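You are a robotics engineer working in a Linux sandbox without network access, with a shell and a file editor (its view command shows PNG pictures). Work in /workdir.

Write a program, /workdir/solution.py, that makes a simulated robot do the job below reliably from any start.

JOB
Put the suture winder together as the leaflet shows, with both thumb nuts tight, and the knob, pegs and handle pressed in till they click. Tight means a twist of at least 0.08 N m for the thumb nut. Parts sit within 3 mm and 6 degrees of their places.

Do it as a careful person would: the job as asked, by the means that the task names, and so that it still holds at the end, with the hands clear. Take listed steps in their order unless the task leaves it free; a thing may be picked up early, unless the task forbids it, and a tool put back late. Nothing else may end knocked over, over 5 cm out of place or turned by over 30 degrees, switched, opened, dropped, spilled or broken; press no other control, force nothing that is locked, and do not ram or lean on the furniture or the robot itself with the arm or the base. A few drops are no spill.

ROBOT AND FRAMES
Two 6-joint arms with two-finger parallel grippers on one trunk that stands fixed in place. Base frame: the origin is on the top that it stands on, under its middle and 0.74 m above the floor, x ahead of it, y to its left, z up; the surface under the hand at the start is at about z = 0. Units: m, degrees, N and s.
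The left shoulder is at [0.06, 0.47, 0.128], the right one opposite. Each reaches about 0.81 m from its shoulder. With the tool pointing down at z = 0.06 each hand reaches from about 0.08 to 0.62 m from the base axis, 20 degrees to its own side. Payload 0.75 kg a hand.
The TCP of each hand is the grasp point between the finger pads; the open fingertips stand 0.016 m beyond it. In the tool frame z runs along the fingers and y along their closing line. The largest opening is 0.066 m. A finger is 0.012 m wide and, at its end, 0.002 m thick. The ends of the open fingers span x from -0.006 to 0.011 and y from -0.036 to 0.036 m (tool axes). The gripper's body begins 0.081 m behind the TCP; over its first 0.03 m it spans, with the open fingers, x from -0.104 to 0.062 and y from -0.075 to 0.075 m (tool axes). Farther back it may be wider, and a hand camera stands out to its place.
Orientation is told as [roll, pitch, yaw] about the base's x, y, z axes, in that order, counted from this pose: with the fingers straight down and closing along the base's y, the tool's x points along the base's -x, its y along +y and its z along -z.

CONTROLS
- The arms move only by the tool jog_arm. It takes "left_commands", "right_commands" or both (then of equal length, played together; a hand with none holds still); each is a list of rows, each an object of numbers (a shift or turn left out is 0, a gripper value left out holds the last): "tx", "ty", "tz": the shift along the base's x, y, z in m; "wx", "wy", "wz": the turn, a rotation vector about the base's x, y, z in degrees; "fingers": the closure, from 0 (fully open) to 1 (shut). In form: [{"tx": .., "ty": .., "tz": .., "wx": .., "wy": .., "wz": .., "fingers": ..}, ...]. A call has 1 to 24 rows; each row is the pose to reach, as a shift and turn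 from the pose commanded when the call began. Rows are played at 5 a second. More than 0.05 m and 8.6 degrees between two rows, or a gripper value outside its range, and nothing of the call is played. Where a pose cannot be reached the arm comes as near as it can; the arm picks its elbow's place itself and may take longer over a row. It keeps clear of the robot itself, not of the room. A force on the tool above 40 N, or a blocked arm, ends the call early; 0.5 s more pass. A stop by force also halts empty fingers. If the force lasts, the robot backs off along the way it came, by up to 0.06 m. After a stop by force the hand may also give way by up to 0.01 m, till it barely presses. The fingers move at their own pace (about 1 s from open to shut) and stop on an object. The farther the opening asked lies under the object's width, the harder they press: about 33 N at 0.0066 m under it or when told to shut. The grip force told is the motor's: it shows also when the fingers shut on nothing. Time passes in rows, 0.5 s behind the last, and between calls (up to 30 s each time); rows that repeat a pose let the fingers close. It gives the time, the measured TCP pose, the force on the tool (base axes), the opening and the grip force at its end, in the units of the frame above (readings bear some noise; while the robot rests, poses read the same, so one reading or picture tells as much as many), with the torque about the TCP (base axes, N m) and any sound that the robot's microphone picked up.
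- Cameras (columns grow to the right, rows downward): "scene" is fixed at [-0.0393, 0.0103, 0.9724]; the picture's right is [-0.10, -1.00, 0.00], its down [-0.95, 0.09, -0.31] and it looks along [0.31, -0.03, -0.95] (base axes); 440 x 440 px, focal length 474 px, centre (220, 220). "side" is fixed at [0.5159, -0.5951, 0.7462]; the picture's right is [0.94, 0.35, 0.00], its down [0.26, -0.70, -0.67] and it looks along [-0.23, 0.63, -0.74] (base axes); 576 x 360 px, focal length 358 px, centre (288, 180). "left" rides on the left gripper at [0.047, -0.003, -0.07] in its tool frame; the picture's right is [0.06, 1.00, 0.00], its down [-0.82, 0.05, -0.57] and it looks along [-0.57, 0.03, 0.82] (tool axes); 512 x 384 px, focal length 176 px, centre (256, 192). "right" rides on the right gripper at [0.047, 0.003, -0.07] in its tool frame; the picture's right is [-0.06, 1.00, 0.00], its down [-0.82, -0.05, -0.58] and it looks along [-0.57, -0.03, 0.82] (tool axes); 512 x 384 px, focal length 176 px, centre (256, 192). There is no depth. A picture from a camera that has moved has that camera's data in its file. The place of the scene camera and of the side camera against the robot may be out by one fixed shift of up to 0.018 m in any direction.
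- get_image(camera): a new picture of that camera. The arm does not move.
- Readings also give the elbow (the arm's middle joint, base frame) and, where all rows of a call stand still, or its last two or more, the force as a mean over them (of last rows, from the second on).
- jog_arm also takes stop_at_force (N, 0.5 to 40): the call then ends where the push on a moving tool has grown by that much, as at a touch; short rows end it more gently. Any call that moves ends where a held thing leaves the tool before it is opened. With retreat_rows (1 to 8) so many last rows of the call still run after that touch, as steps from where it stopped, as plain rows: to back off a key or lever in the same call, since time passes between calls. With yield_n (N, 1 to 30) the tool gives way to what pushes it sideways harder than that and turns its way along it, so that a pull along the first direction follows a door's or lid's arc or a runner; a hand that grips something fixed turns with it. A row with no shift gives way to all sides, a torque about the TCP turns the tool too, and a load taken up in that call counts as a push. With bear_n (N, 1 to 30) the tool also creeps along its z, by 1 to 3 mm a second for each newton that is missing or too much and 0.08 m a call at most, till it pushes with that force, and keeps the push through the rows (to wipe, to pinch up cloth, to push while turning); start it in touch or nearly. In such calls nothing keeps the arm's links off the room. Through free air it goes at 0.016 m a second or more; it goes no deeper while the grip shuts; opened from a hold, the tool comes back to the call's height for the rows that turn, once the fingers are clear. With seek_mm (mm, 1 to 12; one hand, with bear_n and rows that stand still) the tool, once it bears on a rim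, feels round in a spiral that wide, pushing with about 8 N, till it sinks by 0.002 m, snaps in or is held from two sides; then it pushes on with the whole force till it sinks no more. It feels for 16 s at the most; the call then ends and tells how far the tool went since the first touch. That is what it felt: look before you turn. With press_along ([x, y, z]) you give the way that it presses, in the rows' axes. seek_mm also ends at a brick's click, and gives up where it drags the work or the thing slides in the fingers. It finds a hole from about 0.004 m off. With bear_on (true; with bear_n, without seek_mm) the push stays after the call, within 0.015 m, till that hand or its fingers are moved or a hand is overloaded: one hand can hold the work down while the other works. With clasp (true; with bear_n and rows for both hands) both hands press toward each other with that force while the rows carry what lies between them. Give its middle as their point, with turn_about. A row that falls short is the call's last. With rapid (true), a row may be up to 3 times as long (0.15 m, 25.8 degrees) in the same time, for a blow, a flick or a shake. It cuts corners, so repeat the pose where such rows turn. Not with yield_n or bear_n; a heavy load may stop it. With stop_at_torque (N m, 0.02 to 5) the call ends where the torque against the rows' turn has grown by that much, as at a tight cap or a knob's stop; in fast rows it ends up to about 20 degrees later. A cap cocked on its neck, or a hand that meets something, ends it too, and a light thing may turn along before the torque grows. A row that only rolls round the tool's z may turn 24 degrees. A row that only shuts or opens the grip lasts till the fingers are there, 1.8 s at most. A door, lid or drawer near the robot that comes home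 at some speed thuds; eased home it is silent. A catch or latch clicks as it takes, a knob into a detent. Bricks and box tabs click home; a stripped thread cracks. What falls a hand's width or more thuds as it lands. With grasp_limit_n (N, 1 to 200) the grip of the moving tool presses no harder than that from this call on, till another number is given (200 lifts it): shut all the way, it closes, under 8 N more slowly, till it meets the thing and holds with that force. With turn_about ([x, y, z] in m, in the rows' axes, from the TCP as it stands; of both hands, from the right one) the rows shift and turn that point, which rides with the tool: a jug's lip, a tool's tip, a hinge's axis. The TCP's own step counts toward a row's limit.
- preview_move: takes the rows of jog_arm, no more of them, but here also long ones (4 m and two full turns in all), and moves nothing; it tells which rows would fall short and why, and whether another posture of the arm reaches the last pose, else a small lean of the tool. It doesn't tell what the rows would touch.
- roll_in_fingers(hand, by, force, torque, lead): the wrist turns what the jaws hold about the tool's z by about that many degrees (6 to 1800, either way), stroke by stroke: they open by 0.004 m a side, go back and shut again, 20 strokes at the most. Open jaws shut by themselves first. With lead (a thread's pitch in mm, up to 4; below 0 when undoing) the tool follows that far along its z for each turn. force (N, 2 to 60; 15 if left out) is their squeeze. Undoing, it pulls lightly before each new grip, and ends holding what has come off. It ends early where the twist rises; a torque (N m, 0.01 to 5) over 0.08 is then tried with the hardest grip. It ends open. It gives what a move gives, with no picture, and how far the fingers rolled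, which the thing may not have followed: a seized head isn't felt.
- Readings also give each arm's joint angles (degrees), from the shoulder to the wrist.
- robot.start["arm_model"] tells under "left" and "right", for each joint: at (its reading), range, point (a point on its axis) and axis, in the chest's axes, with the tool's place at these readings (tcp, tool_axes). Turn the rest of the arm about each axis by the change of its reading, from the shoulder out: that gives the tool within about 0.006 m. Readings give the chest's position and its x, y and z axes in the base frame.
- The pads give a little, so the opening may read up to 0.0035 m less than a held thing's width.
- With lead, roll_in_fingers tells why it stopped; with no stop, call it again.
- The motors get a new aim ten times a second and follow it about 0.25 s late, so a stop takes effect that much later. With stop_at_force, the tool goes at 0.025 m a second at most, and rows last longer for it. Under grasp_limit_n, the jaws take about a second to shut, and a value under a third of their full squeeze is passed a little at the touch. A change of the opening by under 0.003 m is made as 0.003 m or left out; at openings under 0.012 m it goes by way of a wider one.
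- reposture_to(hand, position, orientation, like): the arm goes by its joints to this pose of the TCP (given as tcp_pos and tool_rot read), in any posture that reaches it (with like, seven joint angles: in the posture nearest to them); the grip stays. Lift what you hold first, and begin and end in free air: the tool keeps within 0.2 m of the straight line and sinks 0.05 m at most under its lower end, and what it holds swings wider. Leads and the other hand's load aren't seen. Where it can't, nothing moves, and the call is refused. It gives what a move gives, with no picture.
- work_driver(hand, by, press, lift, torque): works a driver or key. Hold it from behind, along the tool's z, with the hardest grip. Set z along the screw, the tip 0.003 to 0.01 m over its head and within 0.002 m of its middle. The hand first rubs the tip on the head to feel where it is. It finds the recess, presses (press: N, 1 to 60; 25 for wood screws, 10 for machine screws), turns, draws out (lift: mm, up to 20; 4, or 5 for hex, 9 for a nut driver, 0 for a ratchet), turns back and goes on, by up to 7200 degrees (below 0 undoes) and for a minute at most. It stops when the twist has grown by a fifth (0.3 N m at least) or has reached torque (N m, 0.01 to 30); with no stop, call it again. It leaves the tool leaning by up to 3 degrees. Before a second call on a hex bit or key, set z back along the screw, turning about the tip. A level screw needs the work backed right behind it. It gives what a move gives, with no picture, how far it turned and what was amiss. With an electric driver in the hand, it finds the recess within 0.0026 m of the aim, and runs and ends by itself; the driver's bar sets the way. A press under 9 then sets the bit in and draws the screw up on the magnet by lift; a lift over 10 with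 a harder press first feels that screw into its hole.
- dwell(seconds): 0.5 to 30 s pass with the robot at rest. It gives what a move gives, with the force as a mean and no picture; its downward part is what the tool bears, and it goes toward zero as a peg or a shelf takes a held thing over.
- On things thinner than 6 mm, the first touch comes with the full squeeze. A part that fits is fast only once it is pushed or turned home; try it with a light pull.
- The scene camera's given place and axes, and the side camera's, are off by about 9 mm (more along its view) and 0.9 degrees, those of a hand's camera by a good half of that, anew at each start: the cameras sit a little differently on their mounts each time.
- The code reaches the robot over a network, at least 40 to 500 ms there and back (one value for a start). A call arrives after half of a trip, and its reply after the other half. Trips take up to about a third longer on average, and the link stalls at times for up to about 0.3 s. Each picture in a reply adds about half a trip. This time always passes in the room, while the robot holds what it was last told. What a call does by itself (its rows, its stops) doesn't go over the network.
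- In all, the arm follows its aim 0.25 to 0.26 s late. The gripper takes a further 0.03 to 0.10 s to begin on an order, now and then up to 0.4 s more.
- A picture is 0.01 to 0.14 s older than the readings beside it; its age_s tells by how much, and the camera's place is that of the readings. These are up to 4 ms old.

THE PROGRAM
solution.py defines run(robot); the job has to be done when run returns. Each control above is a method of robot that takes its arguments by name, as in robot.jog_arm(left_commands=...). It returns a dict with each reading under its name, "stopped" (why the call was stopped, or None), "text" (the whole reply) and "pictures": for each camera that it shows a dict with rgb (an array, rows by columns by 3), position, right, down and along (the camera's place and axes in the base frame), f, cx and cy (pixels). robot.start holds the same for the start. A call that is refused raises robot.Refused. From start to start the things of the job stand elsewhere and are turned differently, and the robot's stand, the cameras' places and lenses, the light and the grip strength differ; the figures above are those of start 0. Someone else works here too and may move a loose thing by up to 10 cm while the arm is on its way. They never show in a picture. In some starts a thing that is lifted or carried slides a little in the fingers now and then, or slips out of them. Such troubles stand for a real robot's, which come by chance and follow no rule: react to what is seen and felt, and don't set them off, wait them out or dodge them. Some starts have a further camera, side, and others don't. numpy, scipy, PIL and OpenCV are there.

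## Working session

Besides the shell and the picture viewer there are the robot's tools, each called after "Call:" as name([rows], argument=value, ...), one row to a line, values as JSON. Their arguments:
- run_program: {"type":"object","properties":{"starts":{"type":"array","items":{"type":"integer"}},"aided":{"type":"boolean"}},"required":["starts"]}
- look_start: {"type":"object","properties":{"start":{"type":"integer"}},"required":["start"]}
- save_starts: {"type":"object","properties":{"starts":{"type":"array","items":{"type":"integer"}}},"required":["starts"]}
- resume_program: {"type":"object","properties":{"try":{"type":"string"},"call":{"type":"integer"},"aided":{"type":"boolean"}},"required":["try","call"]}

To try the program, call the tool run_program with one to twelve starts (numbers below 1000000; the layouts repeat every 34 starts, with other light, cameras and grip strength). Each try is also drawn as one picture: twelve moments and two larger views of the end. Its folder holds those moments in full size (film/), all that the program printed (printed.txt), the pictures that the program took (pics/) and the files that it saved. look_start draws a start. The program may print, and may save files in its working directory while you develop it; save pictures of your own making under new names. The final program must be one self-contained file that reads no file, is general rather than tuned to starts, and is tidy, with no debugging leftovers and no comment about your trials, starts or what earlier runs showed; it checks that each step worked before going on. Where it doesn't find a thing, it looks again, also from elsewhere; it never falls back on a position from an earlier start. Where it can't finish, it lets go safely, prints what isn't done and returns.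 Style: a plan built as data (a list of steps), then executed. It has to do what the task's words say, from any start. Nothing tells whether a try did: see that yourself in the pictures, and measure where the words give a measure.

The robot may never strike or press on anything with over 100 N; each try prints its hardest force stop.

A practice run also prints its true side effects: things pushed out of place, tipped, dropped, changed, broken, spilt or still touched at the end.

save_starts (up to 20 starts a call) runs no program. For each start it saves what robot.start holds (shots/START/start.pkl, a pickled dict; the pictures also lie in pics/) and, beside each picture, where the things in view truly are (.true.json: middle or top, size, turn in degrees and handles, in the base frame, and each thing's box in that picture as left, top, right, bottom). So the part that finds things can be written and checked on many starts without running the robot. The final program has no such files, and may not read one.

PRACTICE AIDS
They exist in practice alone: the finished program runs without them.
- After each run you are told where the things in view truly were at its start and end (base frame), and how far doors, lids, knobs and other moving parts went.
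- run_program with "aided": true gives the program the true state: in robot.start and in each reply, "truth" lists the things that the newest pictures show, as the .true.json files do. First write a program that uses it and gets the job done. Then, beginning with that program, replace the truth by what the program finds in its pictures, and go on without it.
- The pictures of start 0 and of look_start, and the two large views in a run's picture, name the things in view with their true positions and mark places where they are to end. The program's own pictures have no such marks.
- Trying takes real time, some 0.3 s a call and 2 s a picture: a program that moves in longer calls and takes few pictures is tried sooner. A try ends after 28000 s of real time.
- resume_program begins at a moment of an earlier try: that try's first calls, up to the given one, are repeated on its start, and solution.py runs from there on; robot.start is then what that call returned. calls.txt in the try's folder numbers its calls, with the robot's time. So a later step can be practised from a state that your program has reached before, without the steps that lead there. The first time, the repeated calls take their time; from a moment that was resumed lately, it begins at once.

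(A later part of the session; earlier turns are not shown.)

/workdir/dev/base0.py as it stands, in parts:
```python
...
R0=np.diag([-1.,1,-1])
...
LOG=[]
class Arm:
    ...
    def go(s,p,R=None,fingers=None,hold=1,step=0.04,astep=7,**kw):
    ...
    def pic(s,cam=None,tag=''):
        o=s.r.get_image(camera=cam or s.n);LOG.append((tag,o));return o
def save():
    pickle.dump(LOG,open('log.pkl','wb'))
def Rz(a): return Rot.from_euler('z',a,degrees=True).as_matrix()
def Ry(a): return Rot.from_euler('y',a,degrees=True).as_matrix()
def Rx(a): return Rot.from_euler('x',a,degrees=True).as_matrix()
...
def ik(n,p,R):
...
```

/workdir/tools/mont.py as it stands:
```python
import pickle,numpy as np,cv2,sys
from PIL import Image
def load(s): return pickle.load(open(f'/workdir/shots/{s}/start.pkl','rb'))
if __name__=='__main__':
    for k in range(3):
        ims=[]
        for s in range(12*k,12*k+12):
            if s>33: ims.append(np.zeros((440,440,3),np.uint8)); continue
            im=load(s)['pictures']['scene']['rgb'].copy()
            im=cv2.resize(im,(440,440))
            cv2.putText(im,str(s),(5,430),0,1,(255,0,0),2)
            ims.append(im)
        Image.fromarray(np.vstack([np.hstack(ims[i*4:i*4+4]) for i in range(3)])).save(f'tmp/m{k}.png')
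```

View /workdir/tmp/a.png

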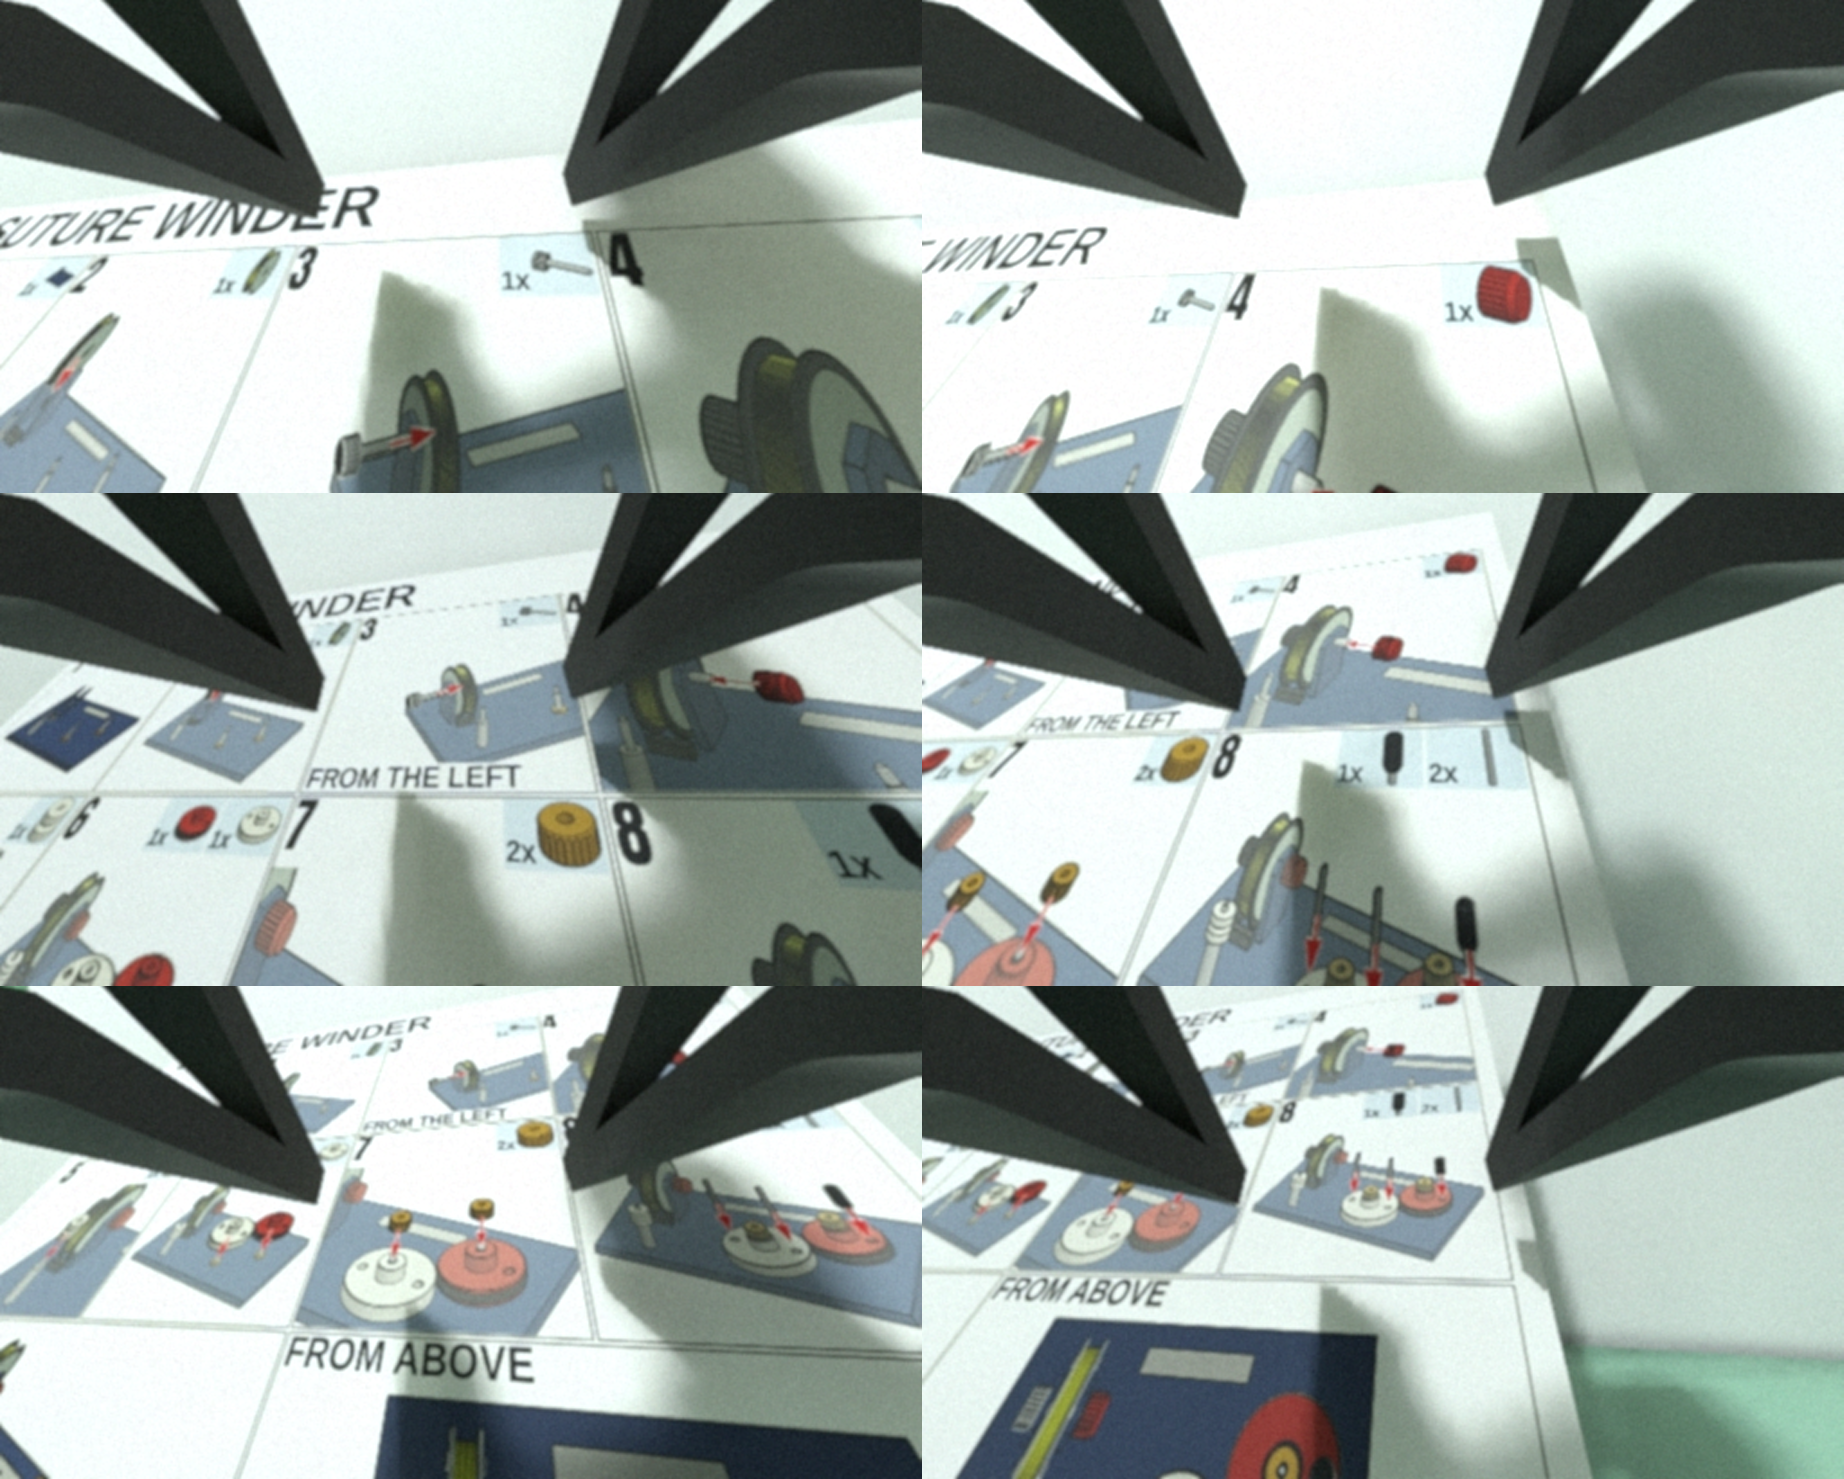

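View /workdir/tmp/b.png

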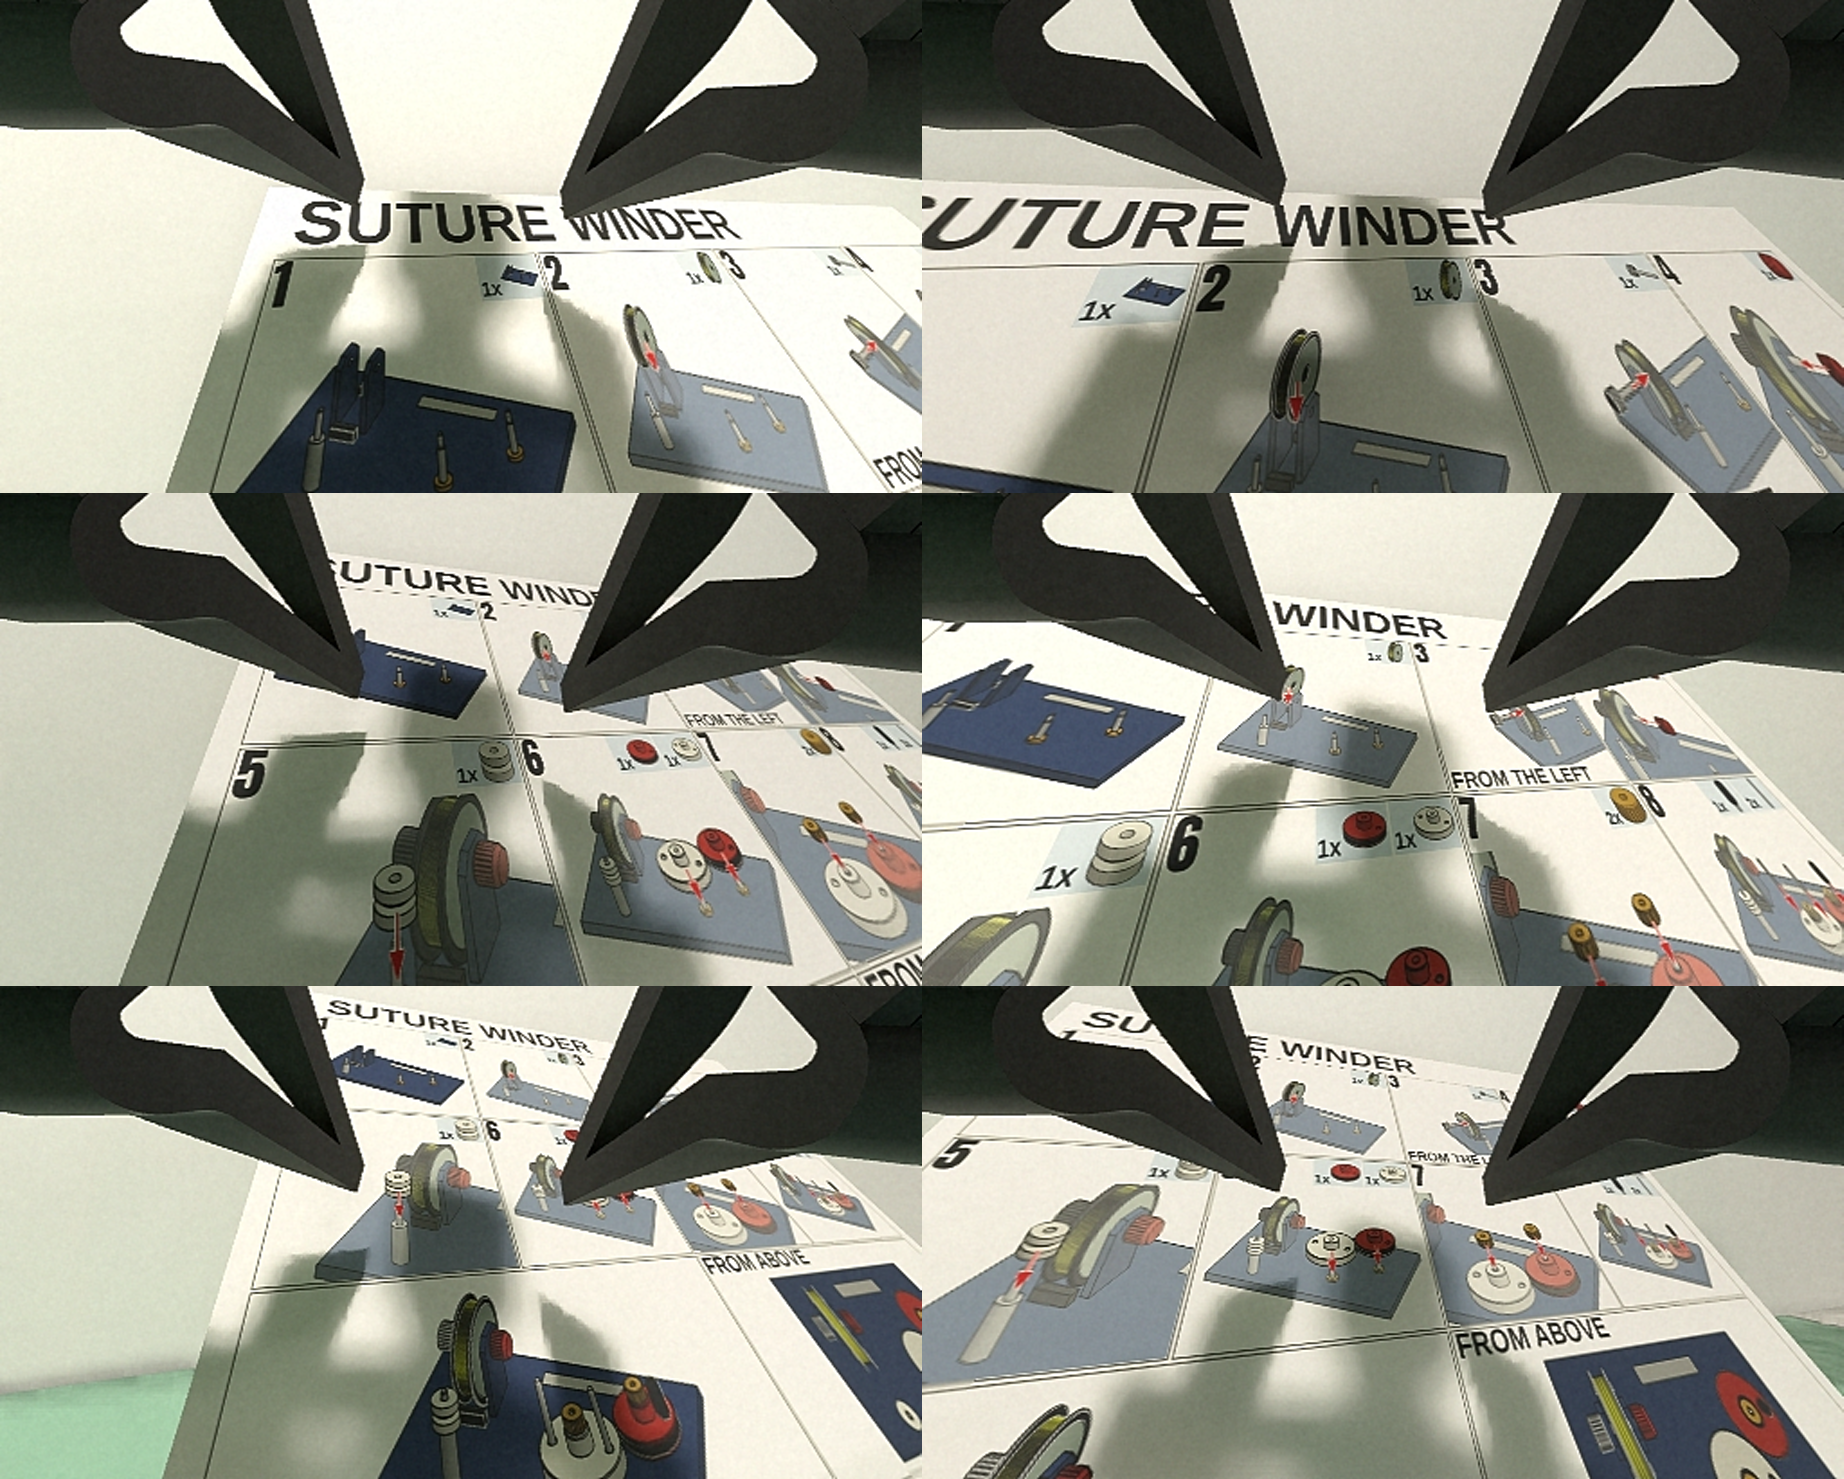

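```bash
cd /workdir
python3 - <<'E'
import sys; sys.path.insert(0,'tools')
from mont import *
for c in('left','right'):
  print(c,[ (s,int(cv2.Laplacian(load(s)['pictures'][c]['rgb'][:,:,1].astype(float),6).std())) for s in range(34)])
ims=[load(s)['pictures'][c]['rgb'] for s in (1,2,3,4,5,6) for c in('left','right')]
Image.fromarray(np.vstack([np.hstack(ims[i*4:i*4+4]) for i in range(3)])).save('tmp/a.png')
E
```

```text
left [(0, 43), (1, 11), (2, 10), (3, 22), (4, 30), (5, 10), (6, 22), (7, 8), (8, 12), (9, 10), (10, 8), (11, 19), (12, 22), (13, 21), (14, 47), (15, 20), (16, 21), (17, 19), (18, 9), (19, 33), (20, 19), (21, 16), (22, 25), (23, 20), (24, 36), (25, 13), (26, 15), (27, 7), (28, 12), (29, 16), (30, 15), (31, 46), (32, 10), (33, 22)]
right [(0, 11), (1, 22), (2, 40), (3, 17), (4, 21), (5, 20), (6, 48), (7, 24), (8, 8), (9, 25), (10, 21), (11, 43), (12, 28), (13, 8), (14, 13), (15, 19), (16, 29), (17, 22), (18, 23), (19, 18), (20, 22), (21, 17), (22, 23), (23, 17), (24, 27), (25, 14), (26, 17), (27, 30), (28, 20), (29, 24), (30, 41), (31, 12), (32, 20), (33, 16)]
```

View /workdir/tmp/a.png

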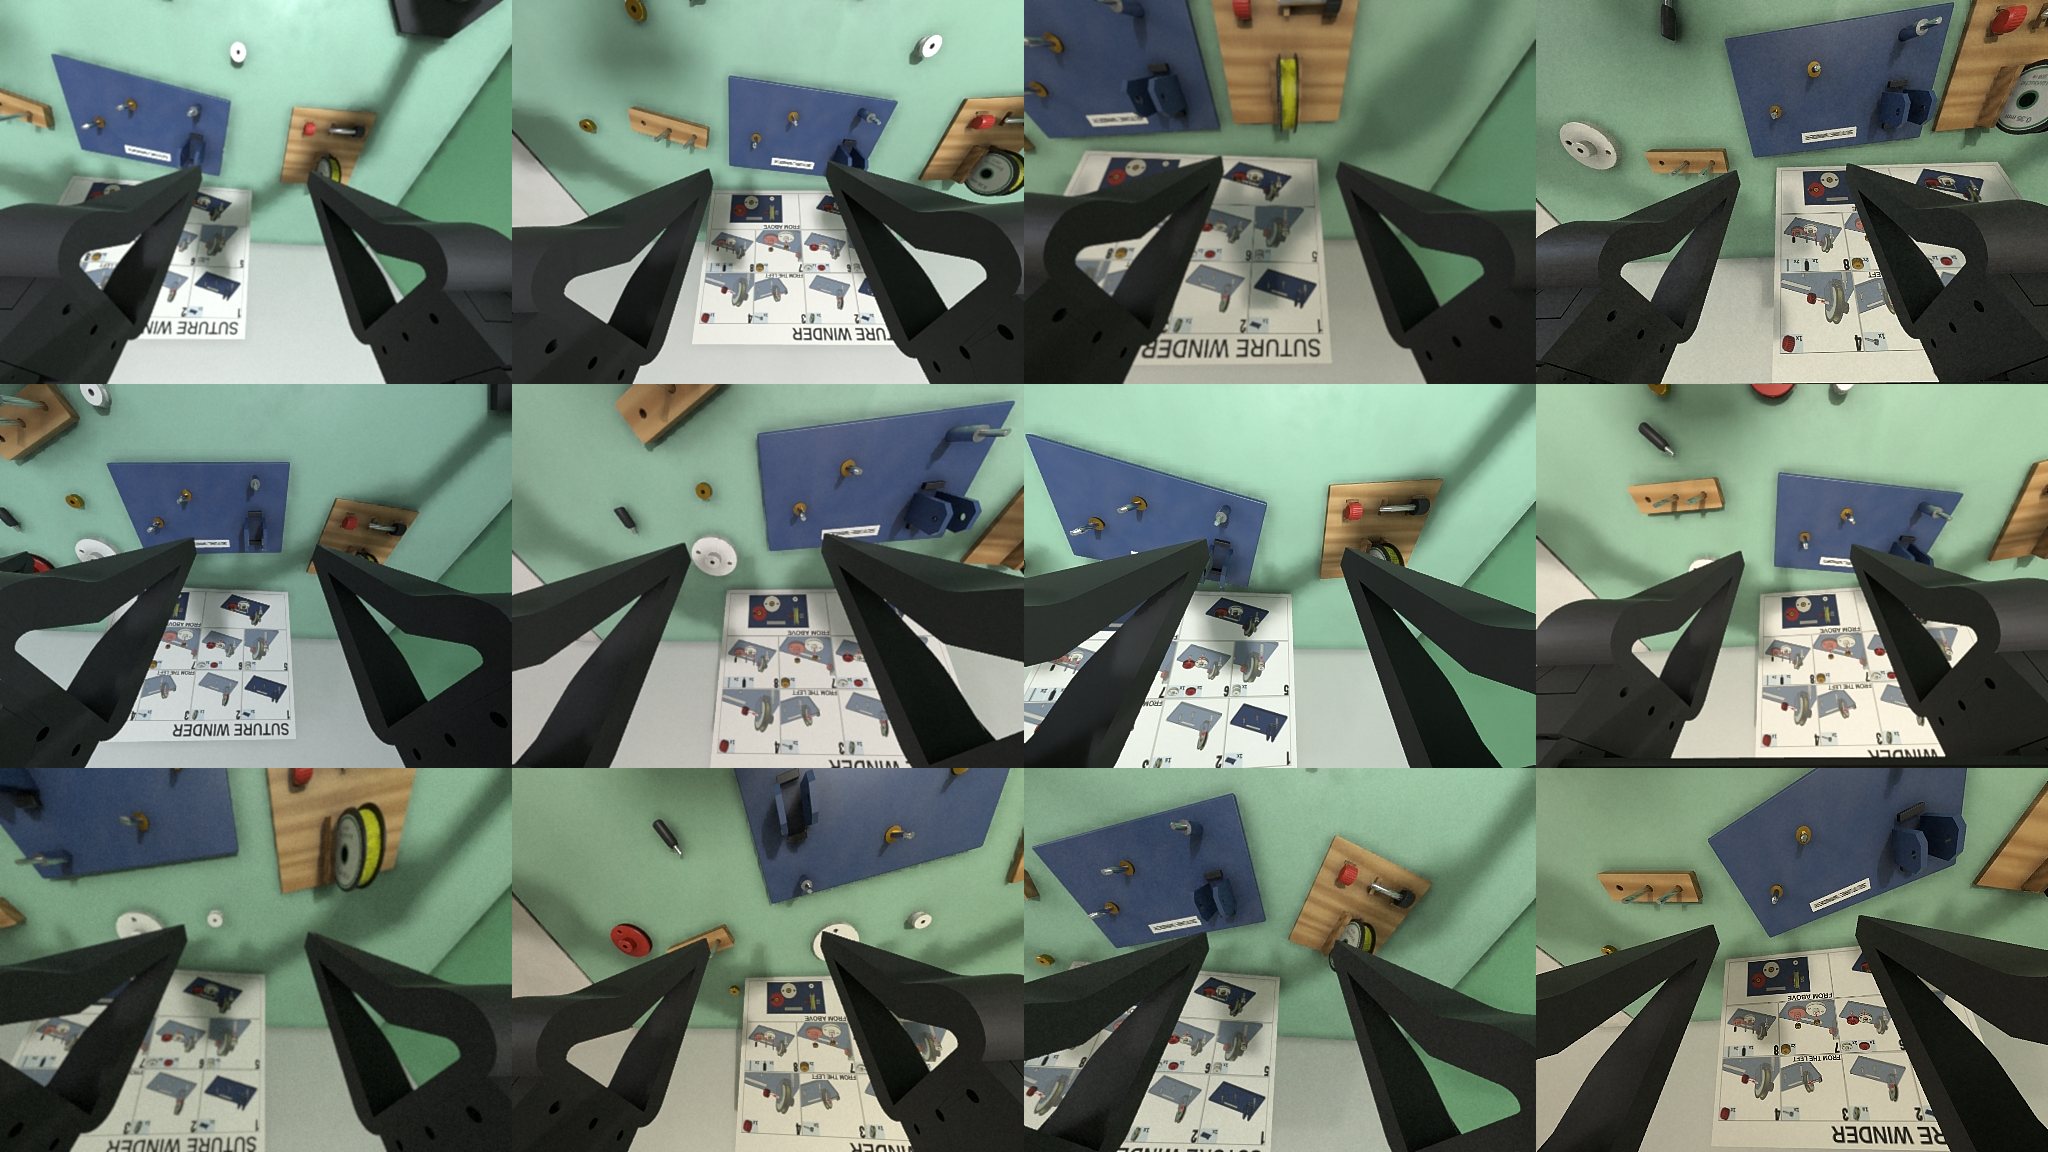

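```bash
cd /workdir; cat dev/base0.py > solution.py; cat >> solution.py <<'E'
def ok(n,p,R):
    q=ik(n,p,R)
    return q is not None and q[3]>22 and q[1]<66 and q[5]<122 and abs(q[6])<170 and abs(q[4])<150 and q[3]<175
def run(robot):
    import builtins
    L=Arm(robot,'left');R=Arm(robot,'right')
    T={}
    for t in robot.start['truth']: T.setdefault(t['name'],t)
    print(robot.start['truth'])
    b=T['winder base'];B=lambda x,y,z: np.array([*b['centre'][:2],0])+Rz(b['yaw'])@[x,y,z]
    def shot(A,p,yaw,pitch,tag,fingers=None,roll=0):
        Q=Rz(yaw)@Ry(pitch)@Rx(roll)@R0
        if not ok(A.n,p,Q): print('skip',tag,yaw,pitch);return
        A.go(p,Q,fingers,hold=3)
        LOG.append(('move',A.last));A.last['cmd']=(A.p,A.R)
        A.pic(tag=tag)
    def up(A): A.go([A.p[0],A.p[1],0.17])
    def top(n):
        t=T[n];return np.array([*t['centre'][:2],t['foot_top_z'][1]])
    R.go([0.25,-0.35,0.25])
    for n in ('reel axle','axle knob','yellow line reel','guide roller'):
        up(L);L.go([*top(n)[:2],0.17])
        for yaw,pitch in((-75-30,0),(-75,0),(15,0),(15,-30),(-30,-35),(-75,-35),(60,-10)):
            shot(L,top(n)+[0,0,0.035]+(Rz(yaw)@[0.0,0,0]),yaw,pitch,n)
    for p in (B(-0.1,0.03,0.12),B(-0.1,-0.05,0.11),B(0,0,0.12)):
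        up(L);L.go([*p[:2],0.17])
        for yaw,pitch in((-140,0),(-95,0),(-95,-35),(-50,-35),(-5,-30),(-5,0),(40,0)):
            shot(L,p,yaw,pitch,'base')
    up(L);L.go([0.25,0.35,0.25],R0)
    for n in ('winding wheel','crank wheel','thumb nut','crank handle','winding peg'):
        up(R);R.go([*top(n)[:2],0.17])
        h=np.degrees(np.arctan2(top(n)[1]+.47,top(n)[0]-.06))
        for yaw,pitch in((h-70,0),(h,0),(h+70,0),(h+30,-35),(h-30,-35)):
            shot(R,top(n)+[0,0,0.035],yaw,pitch,n)
    for p in (B(0.09,0.0,0.09),B(0.02,-0.02,0.09),B(-0.05,0.02,0.12)):
        up(R);R.go([*p[:2],0.17])
        for yaw,pitch in((-20,0),(85,0),(85,-35),(40,-35),(-5,-30),(130,0)):
            shot(R,p,yaw,pitch,'base')
    up(R)
    save()
E
```

```text
(no output)
```

Call:
run_program(starts=[24], aided=true)

```text
start 24: the program ran to its end; ended at 376 s after 211 calls; force stops 1, the hardest at 40 N; side effects: none; picture: runs/006_start24/film.png
truly, at the start (base frame, m): winder base middle [0.322, 0.03, 0.04], turned -95.0 degrees; yellow line reel middle [0.404, 0.354, 0.055], turned -36.0 degrees; reel axle middle [0.31, 0.355, 0.022], turned -156.0 degrees; guide roller middle [0.187, 0.091, 0.01], turned 10.0 degrees; winding wheel middle [0.43, -0.292, 0.014], turned -98.0 degrees; crank wheel middle [0.09, -0.287, 0.014], turned -100.0 degrees; axle knob middle [0.33, 0.284, 0.022], turned -165.0 degrees; thumb nut middle [0.447, -0.019, 0.006], turned -122.0 degrees; thumb nut middle [0.124, 0.024, 0.006], turned 56.0 degrees; winding peg middle [0.283, -0.241, 0.038], turned -90.0 degrees; winding peg middle [0.282, -0.286, 0.038], turned -90.0 degrees; crank handle middle [0.251, -0.182, 0.008], turned 10.0 degrees;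 peg block middle [0.282, -0.286, 0.009], turned -90.0 degrees; leaflet middle [0.582, 0.035, 0.133], turned -90.0 degrees; spool rest middle [0.365, 0.344, 0.017], turned -75.0 degrees
truly, at the end (base frame, m): winder base middle [0.322, 0.031, 0.04], turned -95.0 degrees; yellow line reel middle [0.404, 0.354, 0.055], turned -36.0 degrees; reel axle middle [0.31, 0.355, 0.022], turned -156.0 degrees; guide roller middle [0.187, 0.091, 0.01], turned 10.0 degrees; winding wheel middle [0.43, -0.292, 0.014], turned -98.0 degrees; crank wheel middle [0.09, -0.287, 0.014], turned -100.0 degrees; axle knob middle [0.33, 0.284, 0.022], turned -165.0 degrees; thumb nut middle [0.447, -0.019, 0.006], turned -122.0 degrees; thumb nut middle [0.124, 0.024, 0.006], turned 56.0 degrees; winding peg middle [0.256, -0.251, 0.038], turned -77.0 degrees; winding peg middle [0.272, -0.292, 0.038], turned -75.0 degrees; crank handle middle [0.251, -0.182, 0.008], turned 10.0 degrees; spool rest middle [0.365, 0.344, 0.017], turned -75.0 degrees; leaflet middle [0.582, 0.035, 0.133], turned -90.0 degrees; peg block middle [0.268, -0.292, 0.009], turned -77.0 degrees
F [-3.1, -10.7, -2.8] op 0.066 None []
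right cmd [ 0.3142 -0.0597  0.09  ] got [0.312, -0.0648, 0.0943] [0.5, -0.8, -19.9] F [-5.6, -10.8, -1.3] op 0.066 None []
right cmd [ 0.3142 -0.0597  0.09  ] got [0.3126, -0.0636, 0.0937] [1.4, 0.1, 84.9] F [-7.1, -9.8, -1.9] op 0.066 None []
right cmd [ 0.3142 -0.0597  0.09  ] got [0.3128, -0.0625, 0.0813] [2.7, -33.6, 84.5] F [7.0, 8.7, -2.9] op 0.066 None []
right cmd [ 0.3142 -0.0597  0.09  ] got [0.3135, -0.0656, 0.0861] [0.4, -34.1, 40.4] F [-1.0, -3.5, -2.6] op 0.066 None []
right cmd [ 0.3142 -0.0597  0.09  ] got [0.3145, -0.0654, 0.0941] [0.5, -30.6, -4.7] F [-3.4, -10.5, -0.2] op 0.066 None []
right cmd [ 0.3142 -0.0597  0.09  ] got [0.3124, -0.0643, 0.0939] [1.8, -0.7, 129.8] F [-6.9, -10.2, -1.6] op 0.066 None []
right cmd [ 0.3142 -0.0597  0.17  ] got [0.3145, -0.0623, 0.1594] [3.4, -0.2, 129.9] F [-2.6, -4.1, -5.5] op 0.066 None []
right cmd [0.3003 0.0118 0.17  ] got [0.3008, 0.0089, 0.1744] [1.9, -0.5, 129.8] F [-8.8, -18.2, -6.8] op 0.066 None []
right cmd [0.3003 0.0118 0.13  ] got [0.3018, 0.0095, 0.1135] [0.7, 2.0, 55.2] F [10.5, 19.0, 2.6] op 0.066 None []
right cmd [0.3003 0.0118 0.09  ] got [0.3, 0.0076, 0.0789] [-1.3, -0.6, -20.1] F [7.3, 15.1, 0.6] op 0.066 None []
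right cmd [0.3003 0.0118 0.09  ] got [0.2992, 0.0081, 0.0845] [1.5, 0.8, 84.8] F [-4.4, -7.7, -2.5] op 0.066 None []
right cmd [0.3003 0.0118 0.09  ] got [0.2988, 0.0081, 0.0766] [2.8, -33.2, 84.2] F [7.3, 11.0, -2.0] op 0.066 None []
right cmd [0.3003 0.0118 0.09  ] got [0.3004, 0.0061, 0.09] [0.3, -34.8, 40.5] F [-0.7, -9.3, -0.7] op 0.066 None []
right cmd [0.3003 0.0118 0.09  ] got [0.3012, 0.0071, 0.0923] [0.0, -30.6, -4.3] F [-4.3, -13.5, -0.5] op 0.066 None []
right cmd [0.3003 0.0118 0.09  ] got [0.2987, 0.0086, 0.0927] [1.9, -0.6, 129.9] F [-7.7, -15.8, -3.3] op 0.066 None []
right cmd [0.3003 0.0118 0.17  ] got [0.3002, 0.0093, 0.1732] [1.9, -0.6, 130.1] F [-9.7, -19.0, -6.1] op 0.066 None []
right cmd [0.3463 0.0781 0.17  ] got [0.3073, 0.0191, 0.1725] [2.0, -0.5, 130.0] F [-5.2, -7.6, -1.9] op 0.066 None []
skip base -20 0
skip base 85 0
right cmd [0.3463 0.0781 0.12  ] got [0.3061, 0.0181, 0.1057] [2.6, -33.2, 84.5] F [7.1, 11.0, -0.6] op 0.066 None []
right cmd [0.3463 0.0781 0.12  ] got [0.3073, 0.0161, 0.1194] [0.5, -35.0, 40.4] F [-2.8, -9.5, -0.8] op 0.066 None []
skip base -5 -30
skip base 130 0
right cmd [0.3463 0.0781 0.17  ] got [0.3079, 0.0166, 0.1516] [-0.6, -33.2, 40.7] F [0.6, -0.4, -6.0] op 0.066 None []
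```

```bash
cd /workdir; grep -v "None" runs/006_start24/printed.txt | cut -c1-400; grep -n -B2 -A2 "force\|Force" runs/006_start24/printed.txt | tail -n +3| cut -c1-300; cat > tools/sheet.py <<'E'
import pickle,numpy as np,cv2,sys
from PIL import Image
def sheet(ims,out,cols=4,labels=None):
    ims=[i.copy() for i in ims]
    if labels is not None:
        for i,l in zip(ims,labels): cv2.putText(i,str(l),(3,16),0,0.55,(255,0,255),2)
    while len(ims)%cols: ims.append(np.zeros_like(ims[0]))
    Image.fromarray(np.vstack([np.hstack(ims[i:i+cols]) for i in range(0,len(ims),cols)])).save(out)
E
python3 - <<'E'
import sys; sys.path.insert(0,'tools')
from sheet import *
L=pickle.load(open('runs/006_start24/log.pkl','rb'))
P=[(t,list(o['pictures'].values())[0]) for t,o in L if t!='move']
print([(i,t) for i,(t,_) in enumerate(P)])
f=lambda p:cv2.resize(p['rgb'][20:220,156:356],None,fx=2,fy=2,interpolation=cv2.INTER_CUBIC)
sheet([f(p) for t,p in P[:20]],'tmp/a.png',5,range(20))
print([t for t in L[1][1]['truth'] if 'axle' in t['name']])
E
```

```text
[{'name': 'winder base', 'centre': [0.322, 0.03, 0.04], 'size': [0.29, 0.165, 0.08], 'yaw': -95.0, 'tilt': 0, 'foot_top_z': [0.0, 0.08]}, {'name': 'yellow line reel', 'centre': [0.404, 0.354, 0.055], 'size': [0.089, 0.089, 0.021], 'yaw': -36.0, 'tilt': 90, 'foot_top_z': [0.01, 0.099]}, {'name': 'reel axle', 'centre': [0.31, 0.355, 0.022], 'size': [0.024, 0.024, 0.069], 'yaw': -156.0, 'tilt': 90, '
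left cmd [0.2809 0.134  0.11  ] got [0.3293, 0.121, 0.116] [29.0, 10.9, 122.4] F [-8.3, 5.7, -1.1] op 0.066 stopped in row 5 (left hand): the force on the tool passed its limit at 40 N (the readings are from after the stop); the commanded pose is now the measured one []
skip thumb nut -20.632666669344978 0
skip thumb nut 49.36733333065502 0
skip thumb nut 119.36733333065501 0
skip base -20 0
skip base 85 0
skip base -5 -30
skip base 130 0
61:left cmd [0.2809 0.134  0.11  ] got [0.3293, 0.121, 0.116] [29.0, 10.9, 122.4] F [-8.3, 5.7, -1.1] op 0.066 stopped in row 5 (left hand): the force on the tool passed its limit at 40 N (the readings are from after the stop); the commanded pose is now the measured one []
62-left cmd [0.2809 0.134  0.17  ] got [0.3309, 0.1198, 0.1601] [29.8, 9.0, 122.1] F [0.1, -0.4, -5.5] op 0.066 None []
63-left cmd [0.322 0.03  0.17 ] got [0.3742, 0.017, 0.1744] [29.1, 10.8, 122.1] F [-14.2, 13.6, -5.2] op 0.066 None []
[(0, 'reel axle'), (1, 'reel axle'), (2, 'reel axle'), (3, 'reel axle'), (4, 'reel axle'), (5, 'reel axle'), (6, 'reel axle'), (7, 'axle knob'), (8, 'axle knob'), (9, 'axle knob'), (10, 'axle knob'), (11, 'axle knob'), (12, 'axle knob'), (13, 'axle knob'), (14, 'yellow line reel'), (15, 'yellow line reel'), (16, 'yellow line reel'), (17, 'yellow line reel'), (18, 'yellow line reel'), (19, 'yellow line reel'), (20, 'yellow line reel'), (21, 'guide roller'), (22, 'guide roller'), (23, 'guide roller'), (24, 'guide roller'), (25, 'guide roller'), (26, 'guide roller'), (27, 'guide roller'), (28, 'base'), (29, 'base'), (30, 'base'), (31, 'base'), (32, 'base'), (33, 'base'), (34, 'base'), (35, 'base'), (36, 'base'), (37, 'base'), (38, 'base'), (39, 'base'), (40, 'base'), (41, 'base'), (42, 'base'), (43, 'base'), (44, 'base'), (45, 'base'),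 (46, 'base'), (47, 'base'), (48, 'base'), (49, 'winding wheel'), (50, 'winding wheel'), (51, 'winding wheel'), (52, 'winding wheel'), (53, 'winding wheel'), (54, 'crank wheel'), (55, 'crank wheel'), (56, 'crank wheel'), (57, 'crank wheel'), (58, 'crank wheel'), (59, 'thumb nut'), (60, 'thumb nut'), (61, 'crank handle'), (62, 'crank handle'), (63, 'crank handle'), (64, 'crank handle'), (65, 'crank handle'), (66, 'winding peg'), (67, 'winding peg'), (68, 'winding peg'), (69, 'winding peg'), (70, 'winding peg'), (71, 'base'), (72, 'base'), (73, 'base'), (74, 'base'), (75, 'base'), (76, 'base'), (77, 'base'), (78, 'base'), (79, 'base'), (80, 'base'), (81, 'base'), (82, 'base'), (83, 'base'), (84, 'base')]
[{'name': 'reel axle', 'centre': [0.31, 0.355, 0.022], 'size': [0.024, 0.024, 0.069], 'yaw': -156.0, 'tilt': 90, 'foot_top_z': [0.01, 0.034]}, {'name': 'axle knob', 'centre': [0.33, 0.284, 0.022], 'size': [0.024, 0.024, 0.018], 'yaw': -165.0, 'tilt': 90, 'foot_top_z': [0.009, 0.035]}]
```

View /workdir/tmp/a.png

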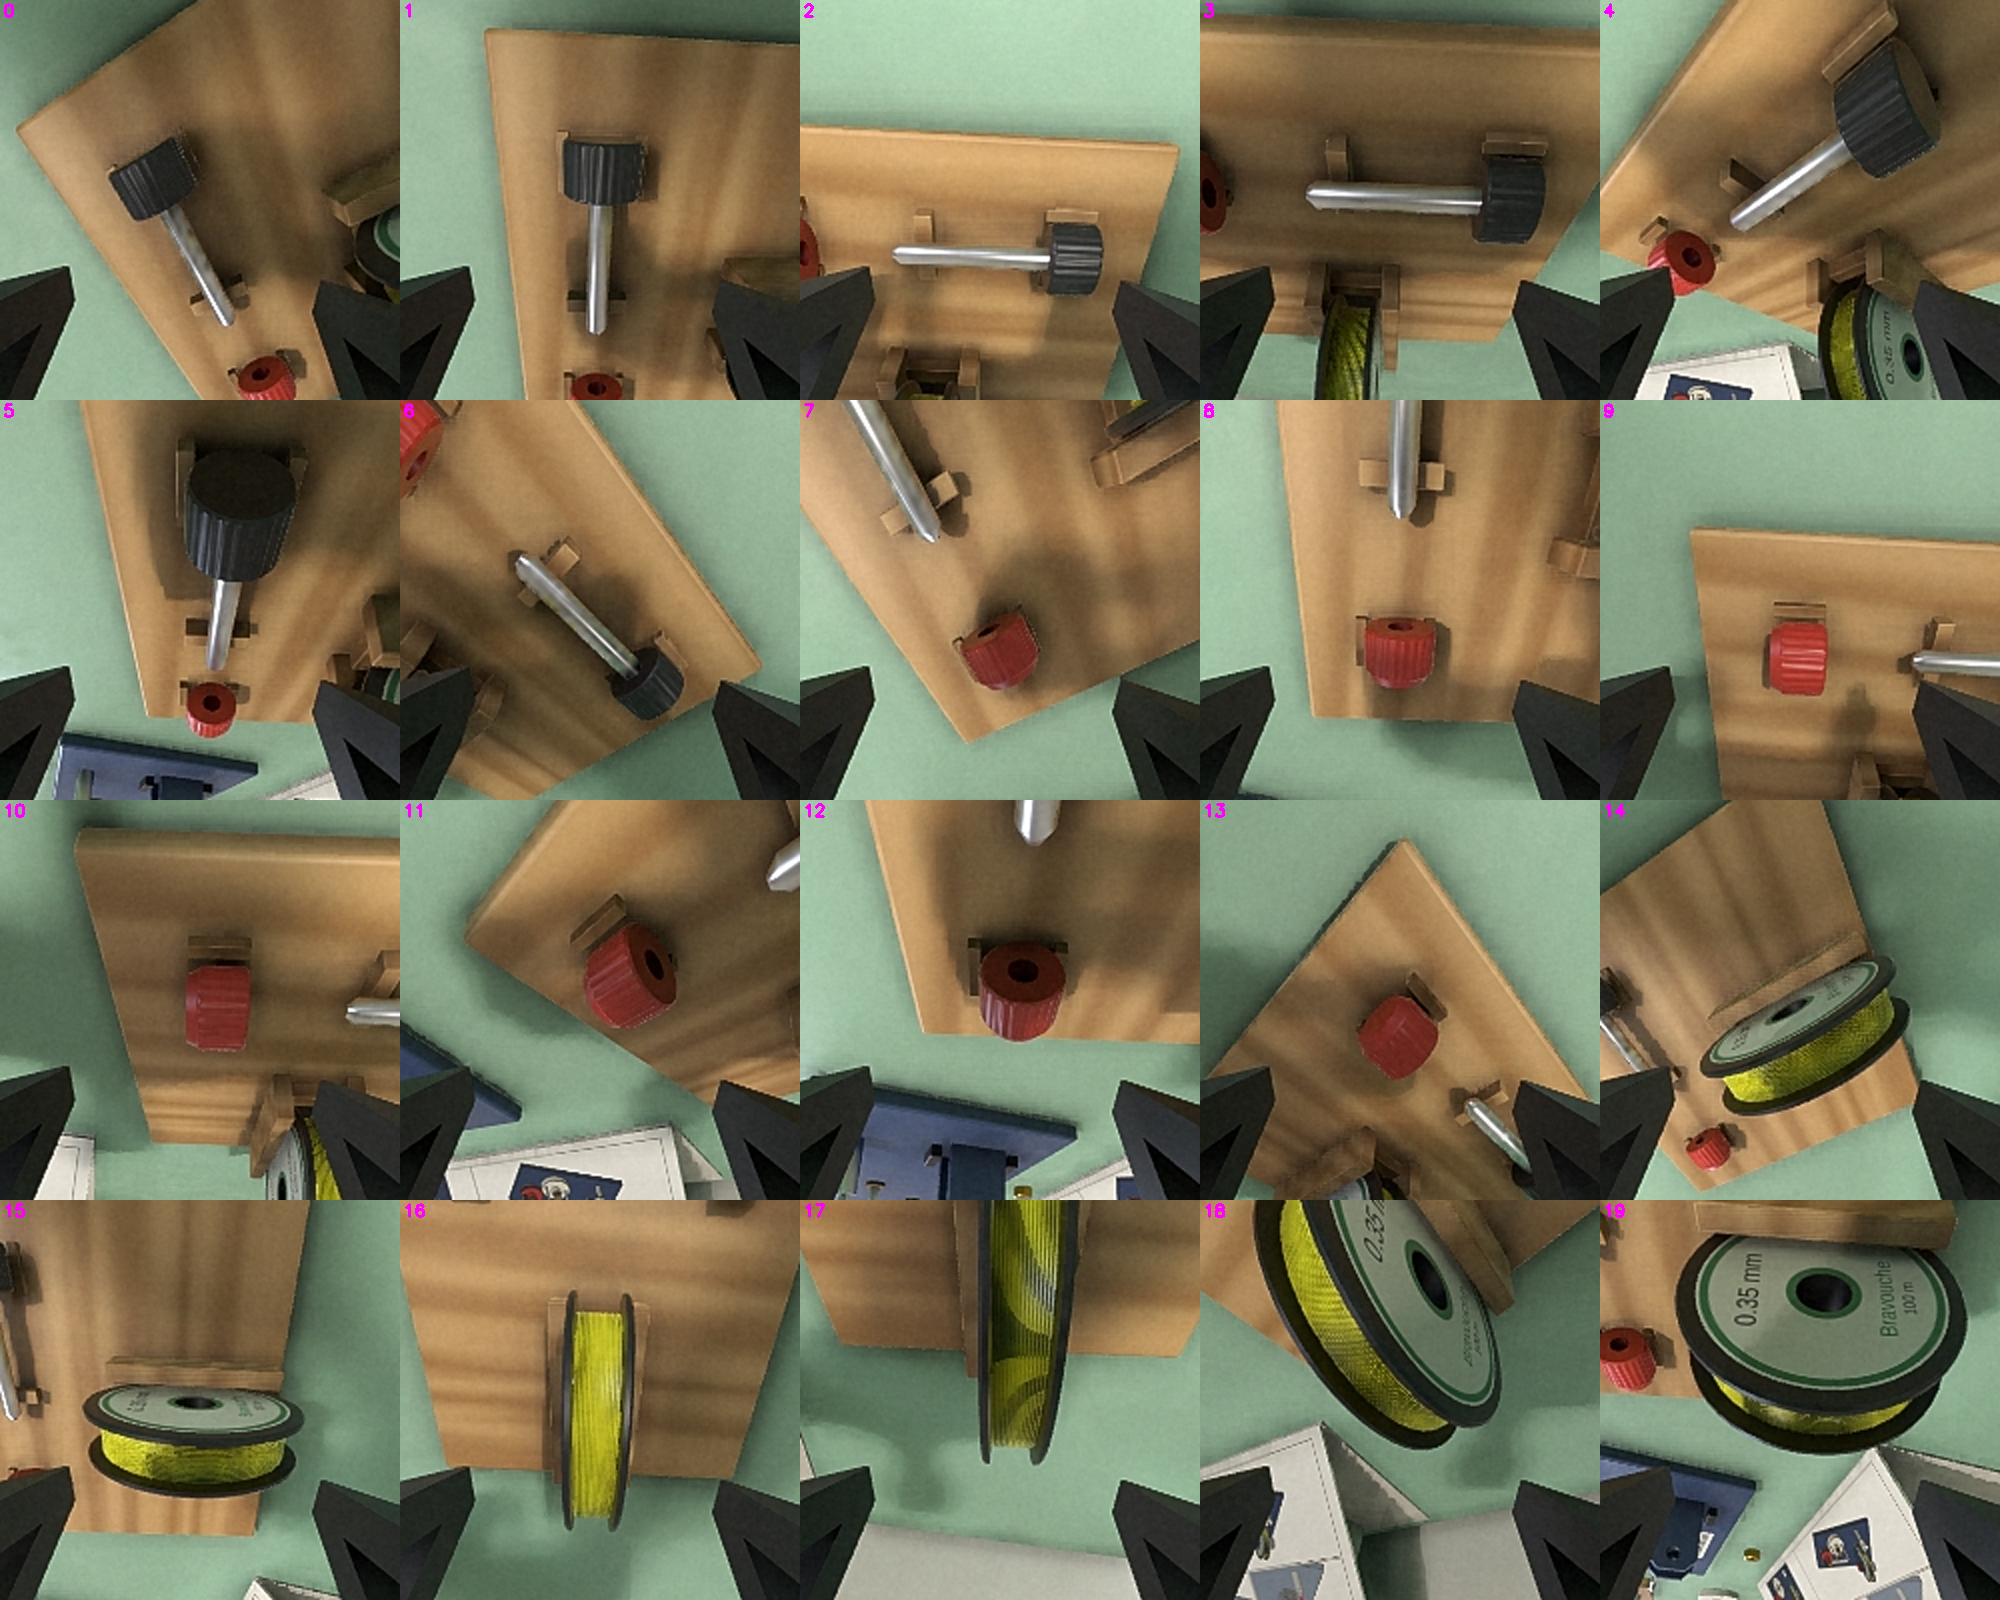

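```bash
cd /workdir; python3 - <<'E'
import sys; sys.path.insert(0,'tools')
from sheet import *
L=pickle.load(open('runs/006_start24/log.pkl','rb'))
P=[(t,list(o['pictures'].values())[0]) for t,o in L if t!='move']
f=lambda p:cv2.resize(p['rgb'][20:220,156:356],None,fx=2,fy=2,interpolation=cv2.INTER_CUBIC)
I=[22,24,26,49,50,52,53,54,55,57,59,60,61,62,63,64,66,67,69,70]
sheet([f(P[i][1]) for i in I],'tmp/a.png',5,I)
f=lambda p:cv2.resize(p['rgb'][0:230,56:456],None,fx=1.6,fy=1.6,interpolation=cv2.INTER_CUBIC)
I=[28,29,30,31,32,33,35,36,37,72,73,74]
sheet([f(P[i][1]) for i in I],'tmp/b.png',3,I)
E
```

```text
(no output)
```

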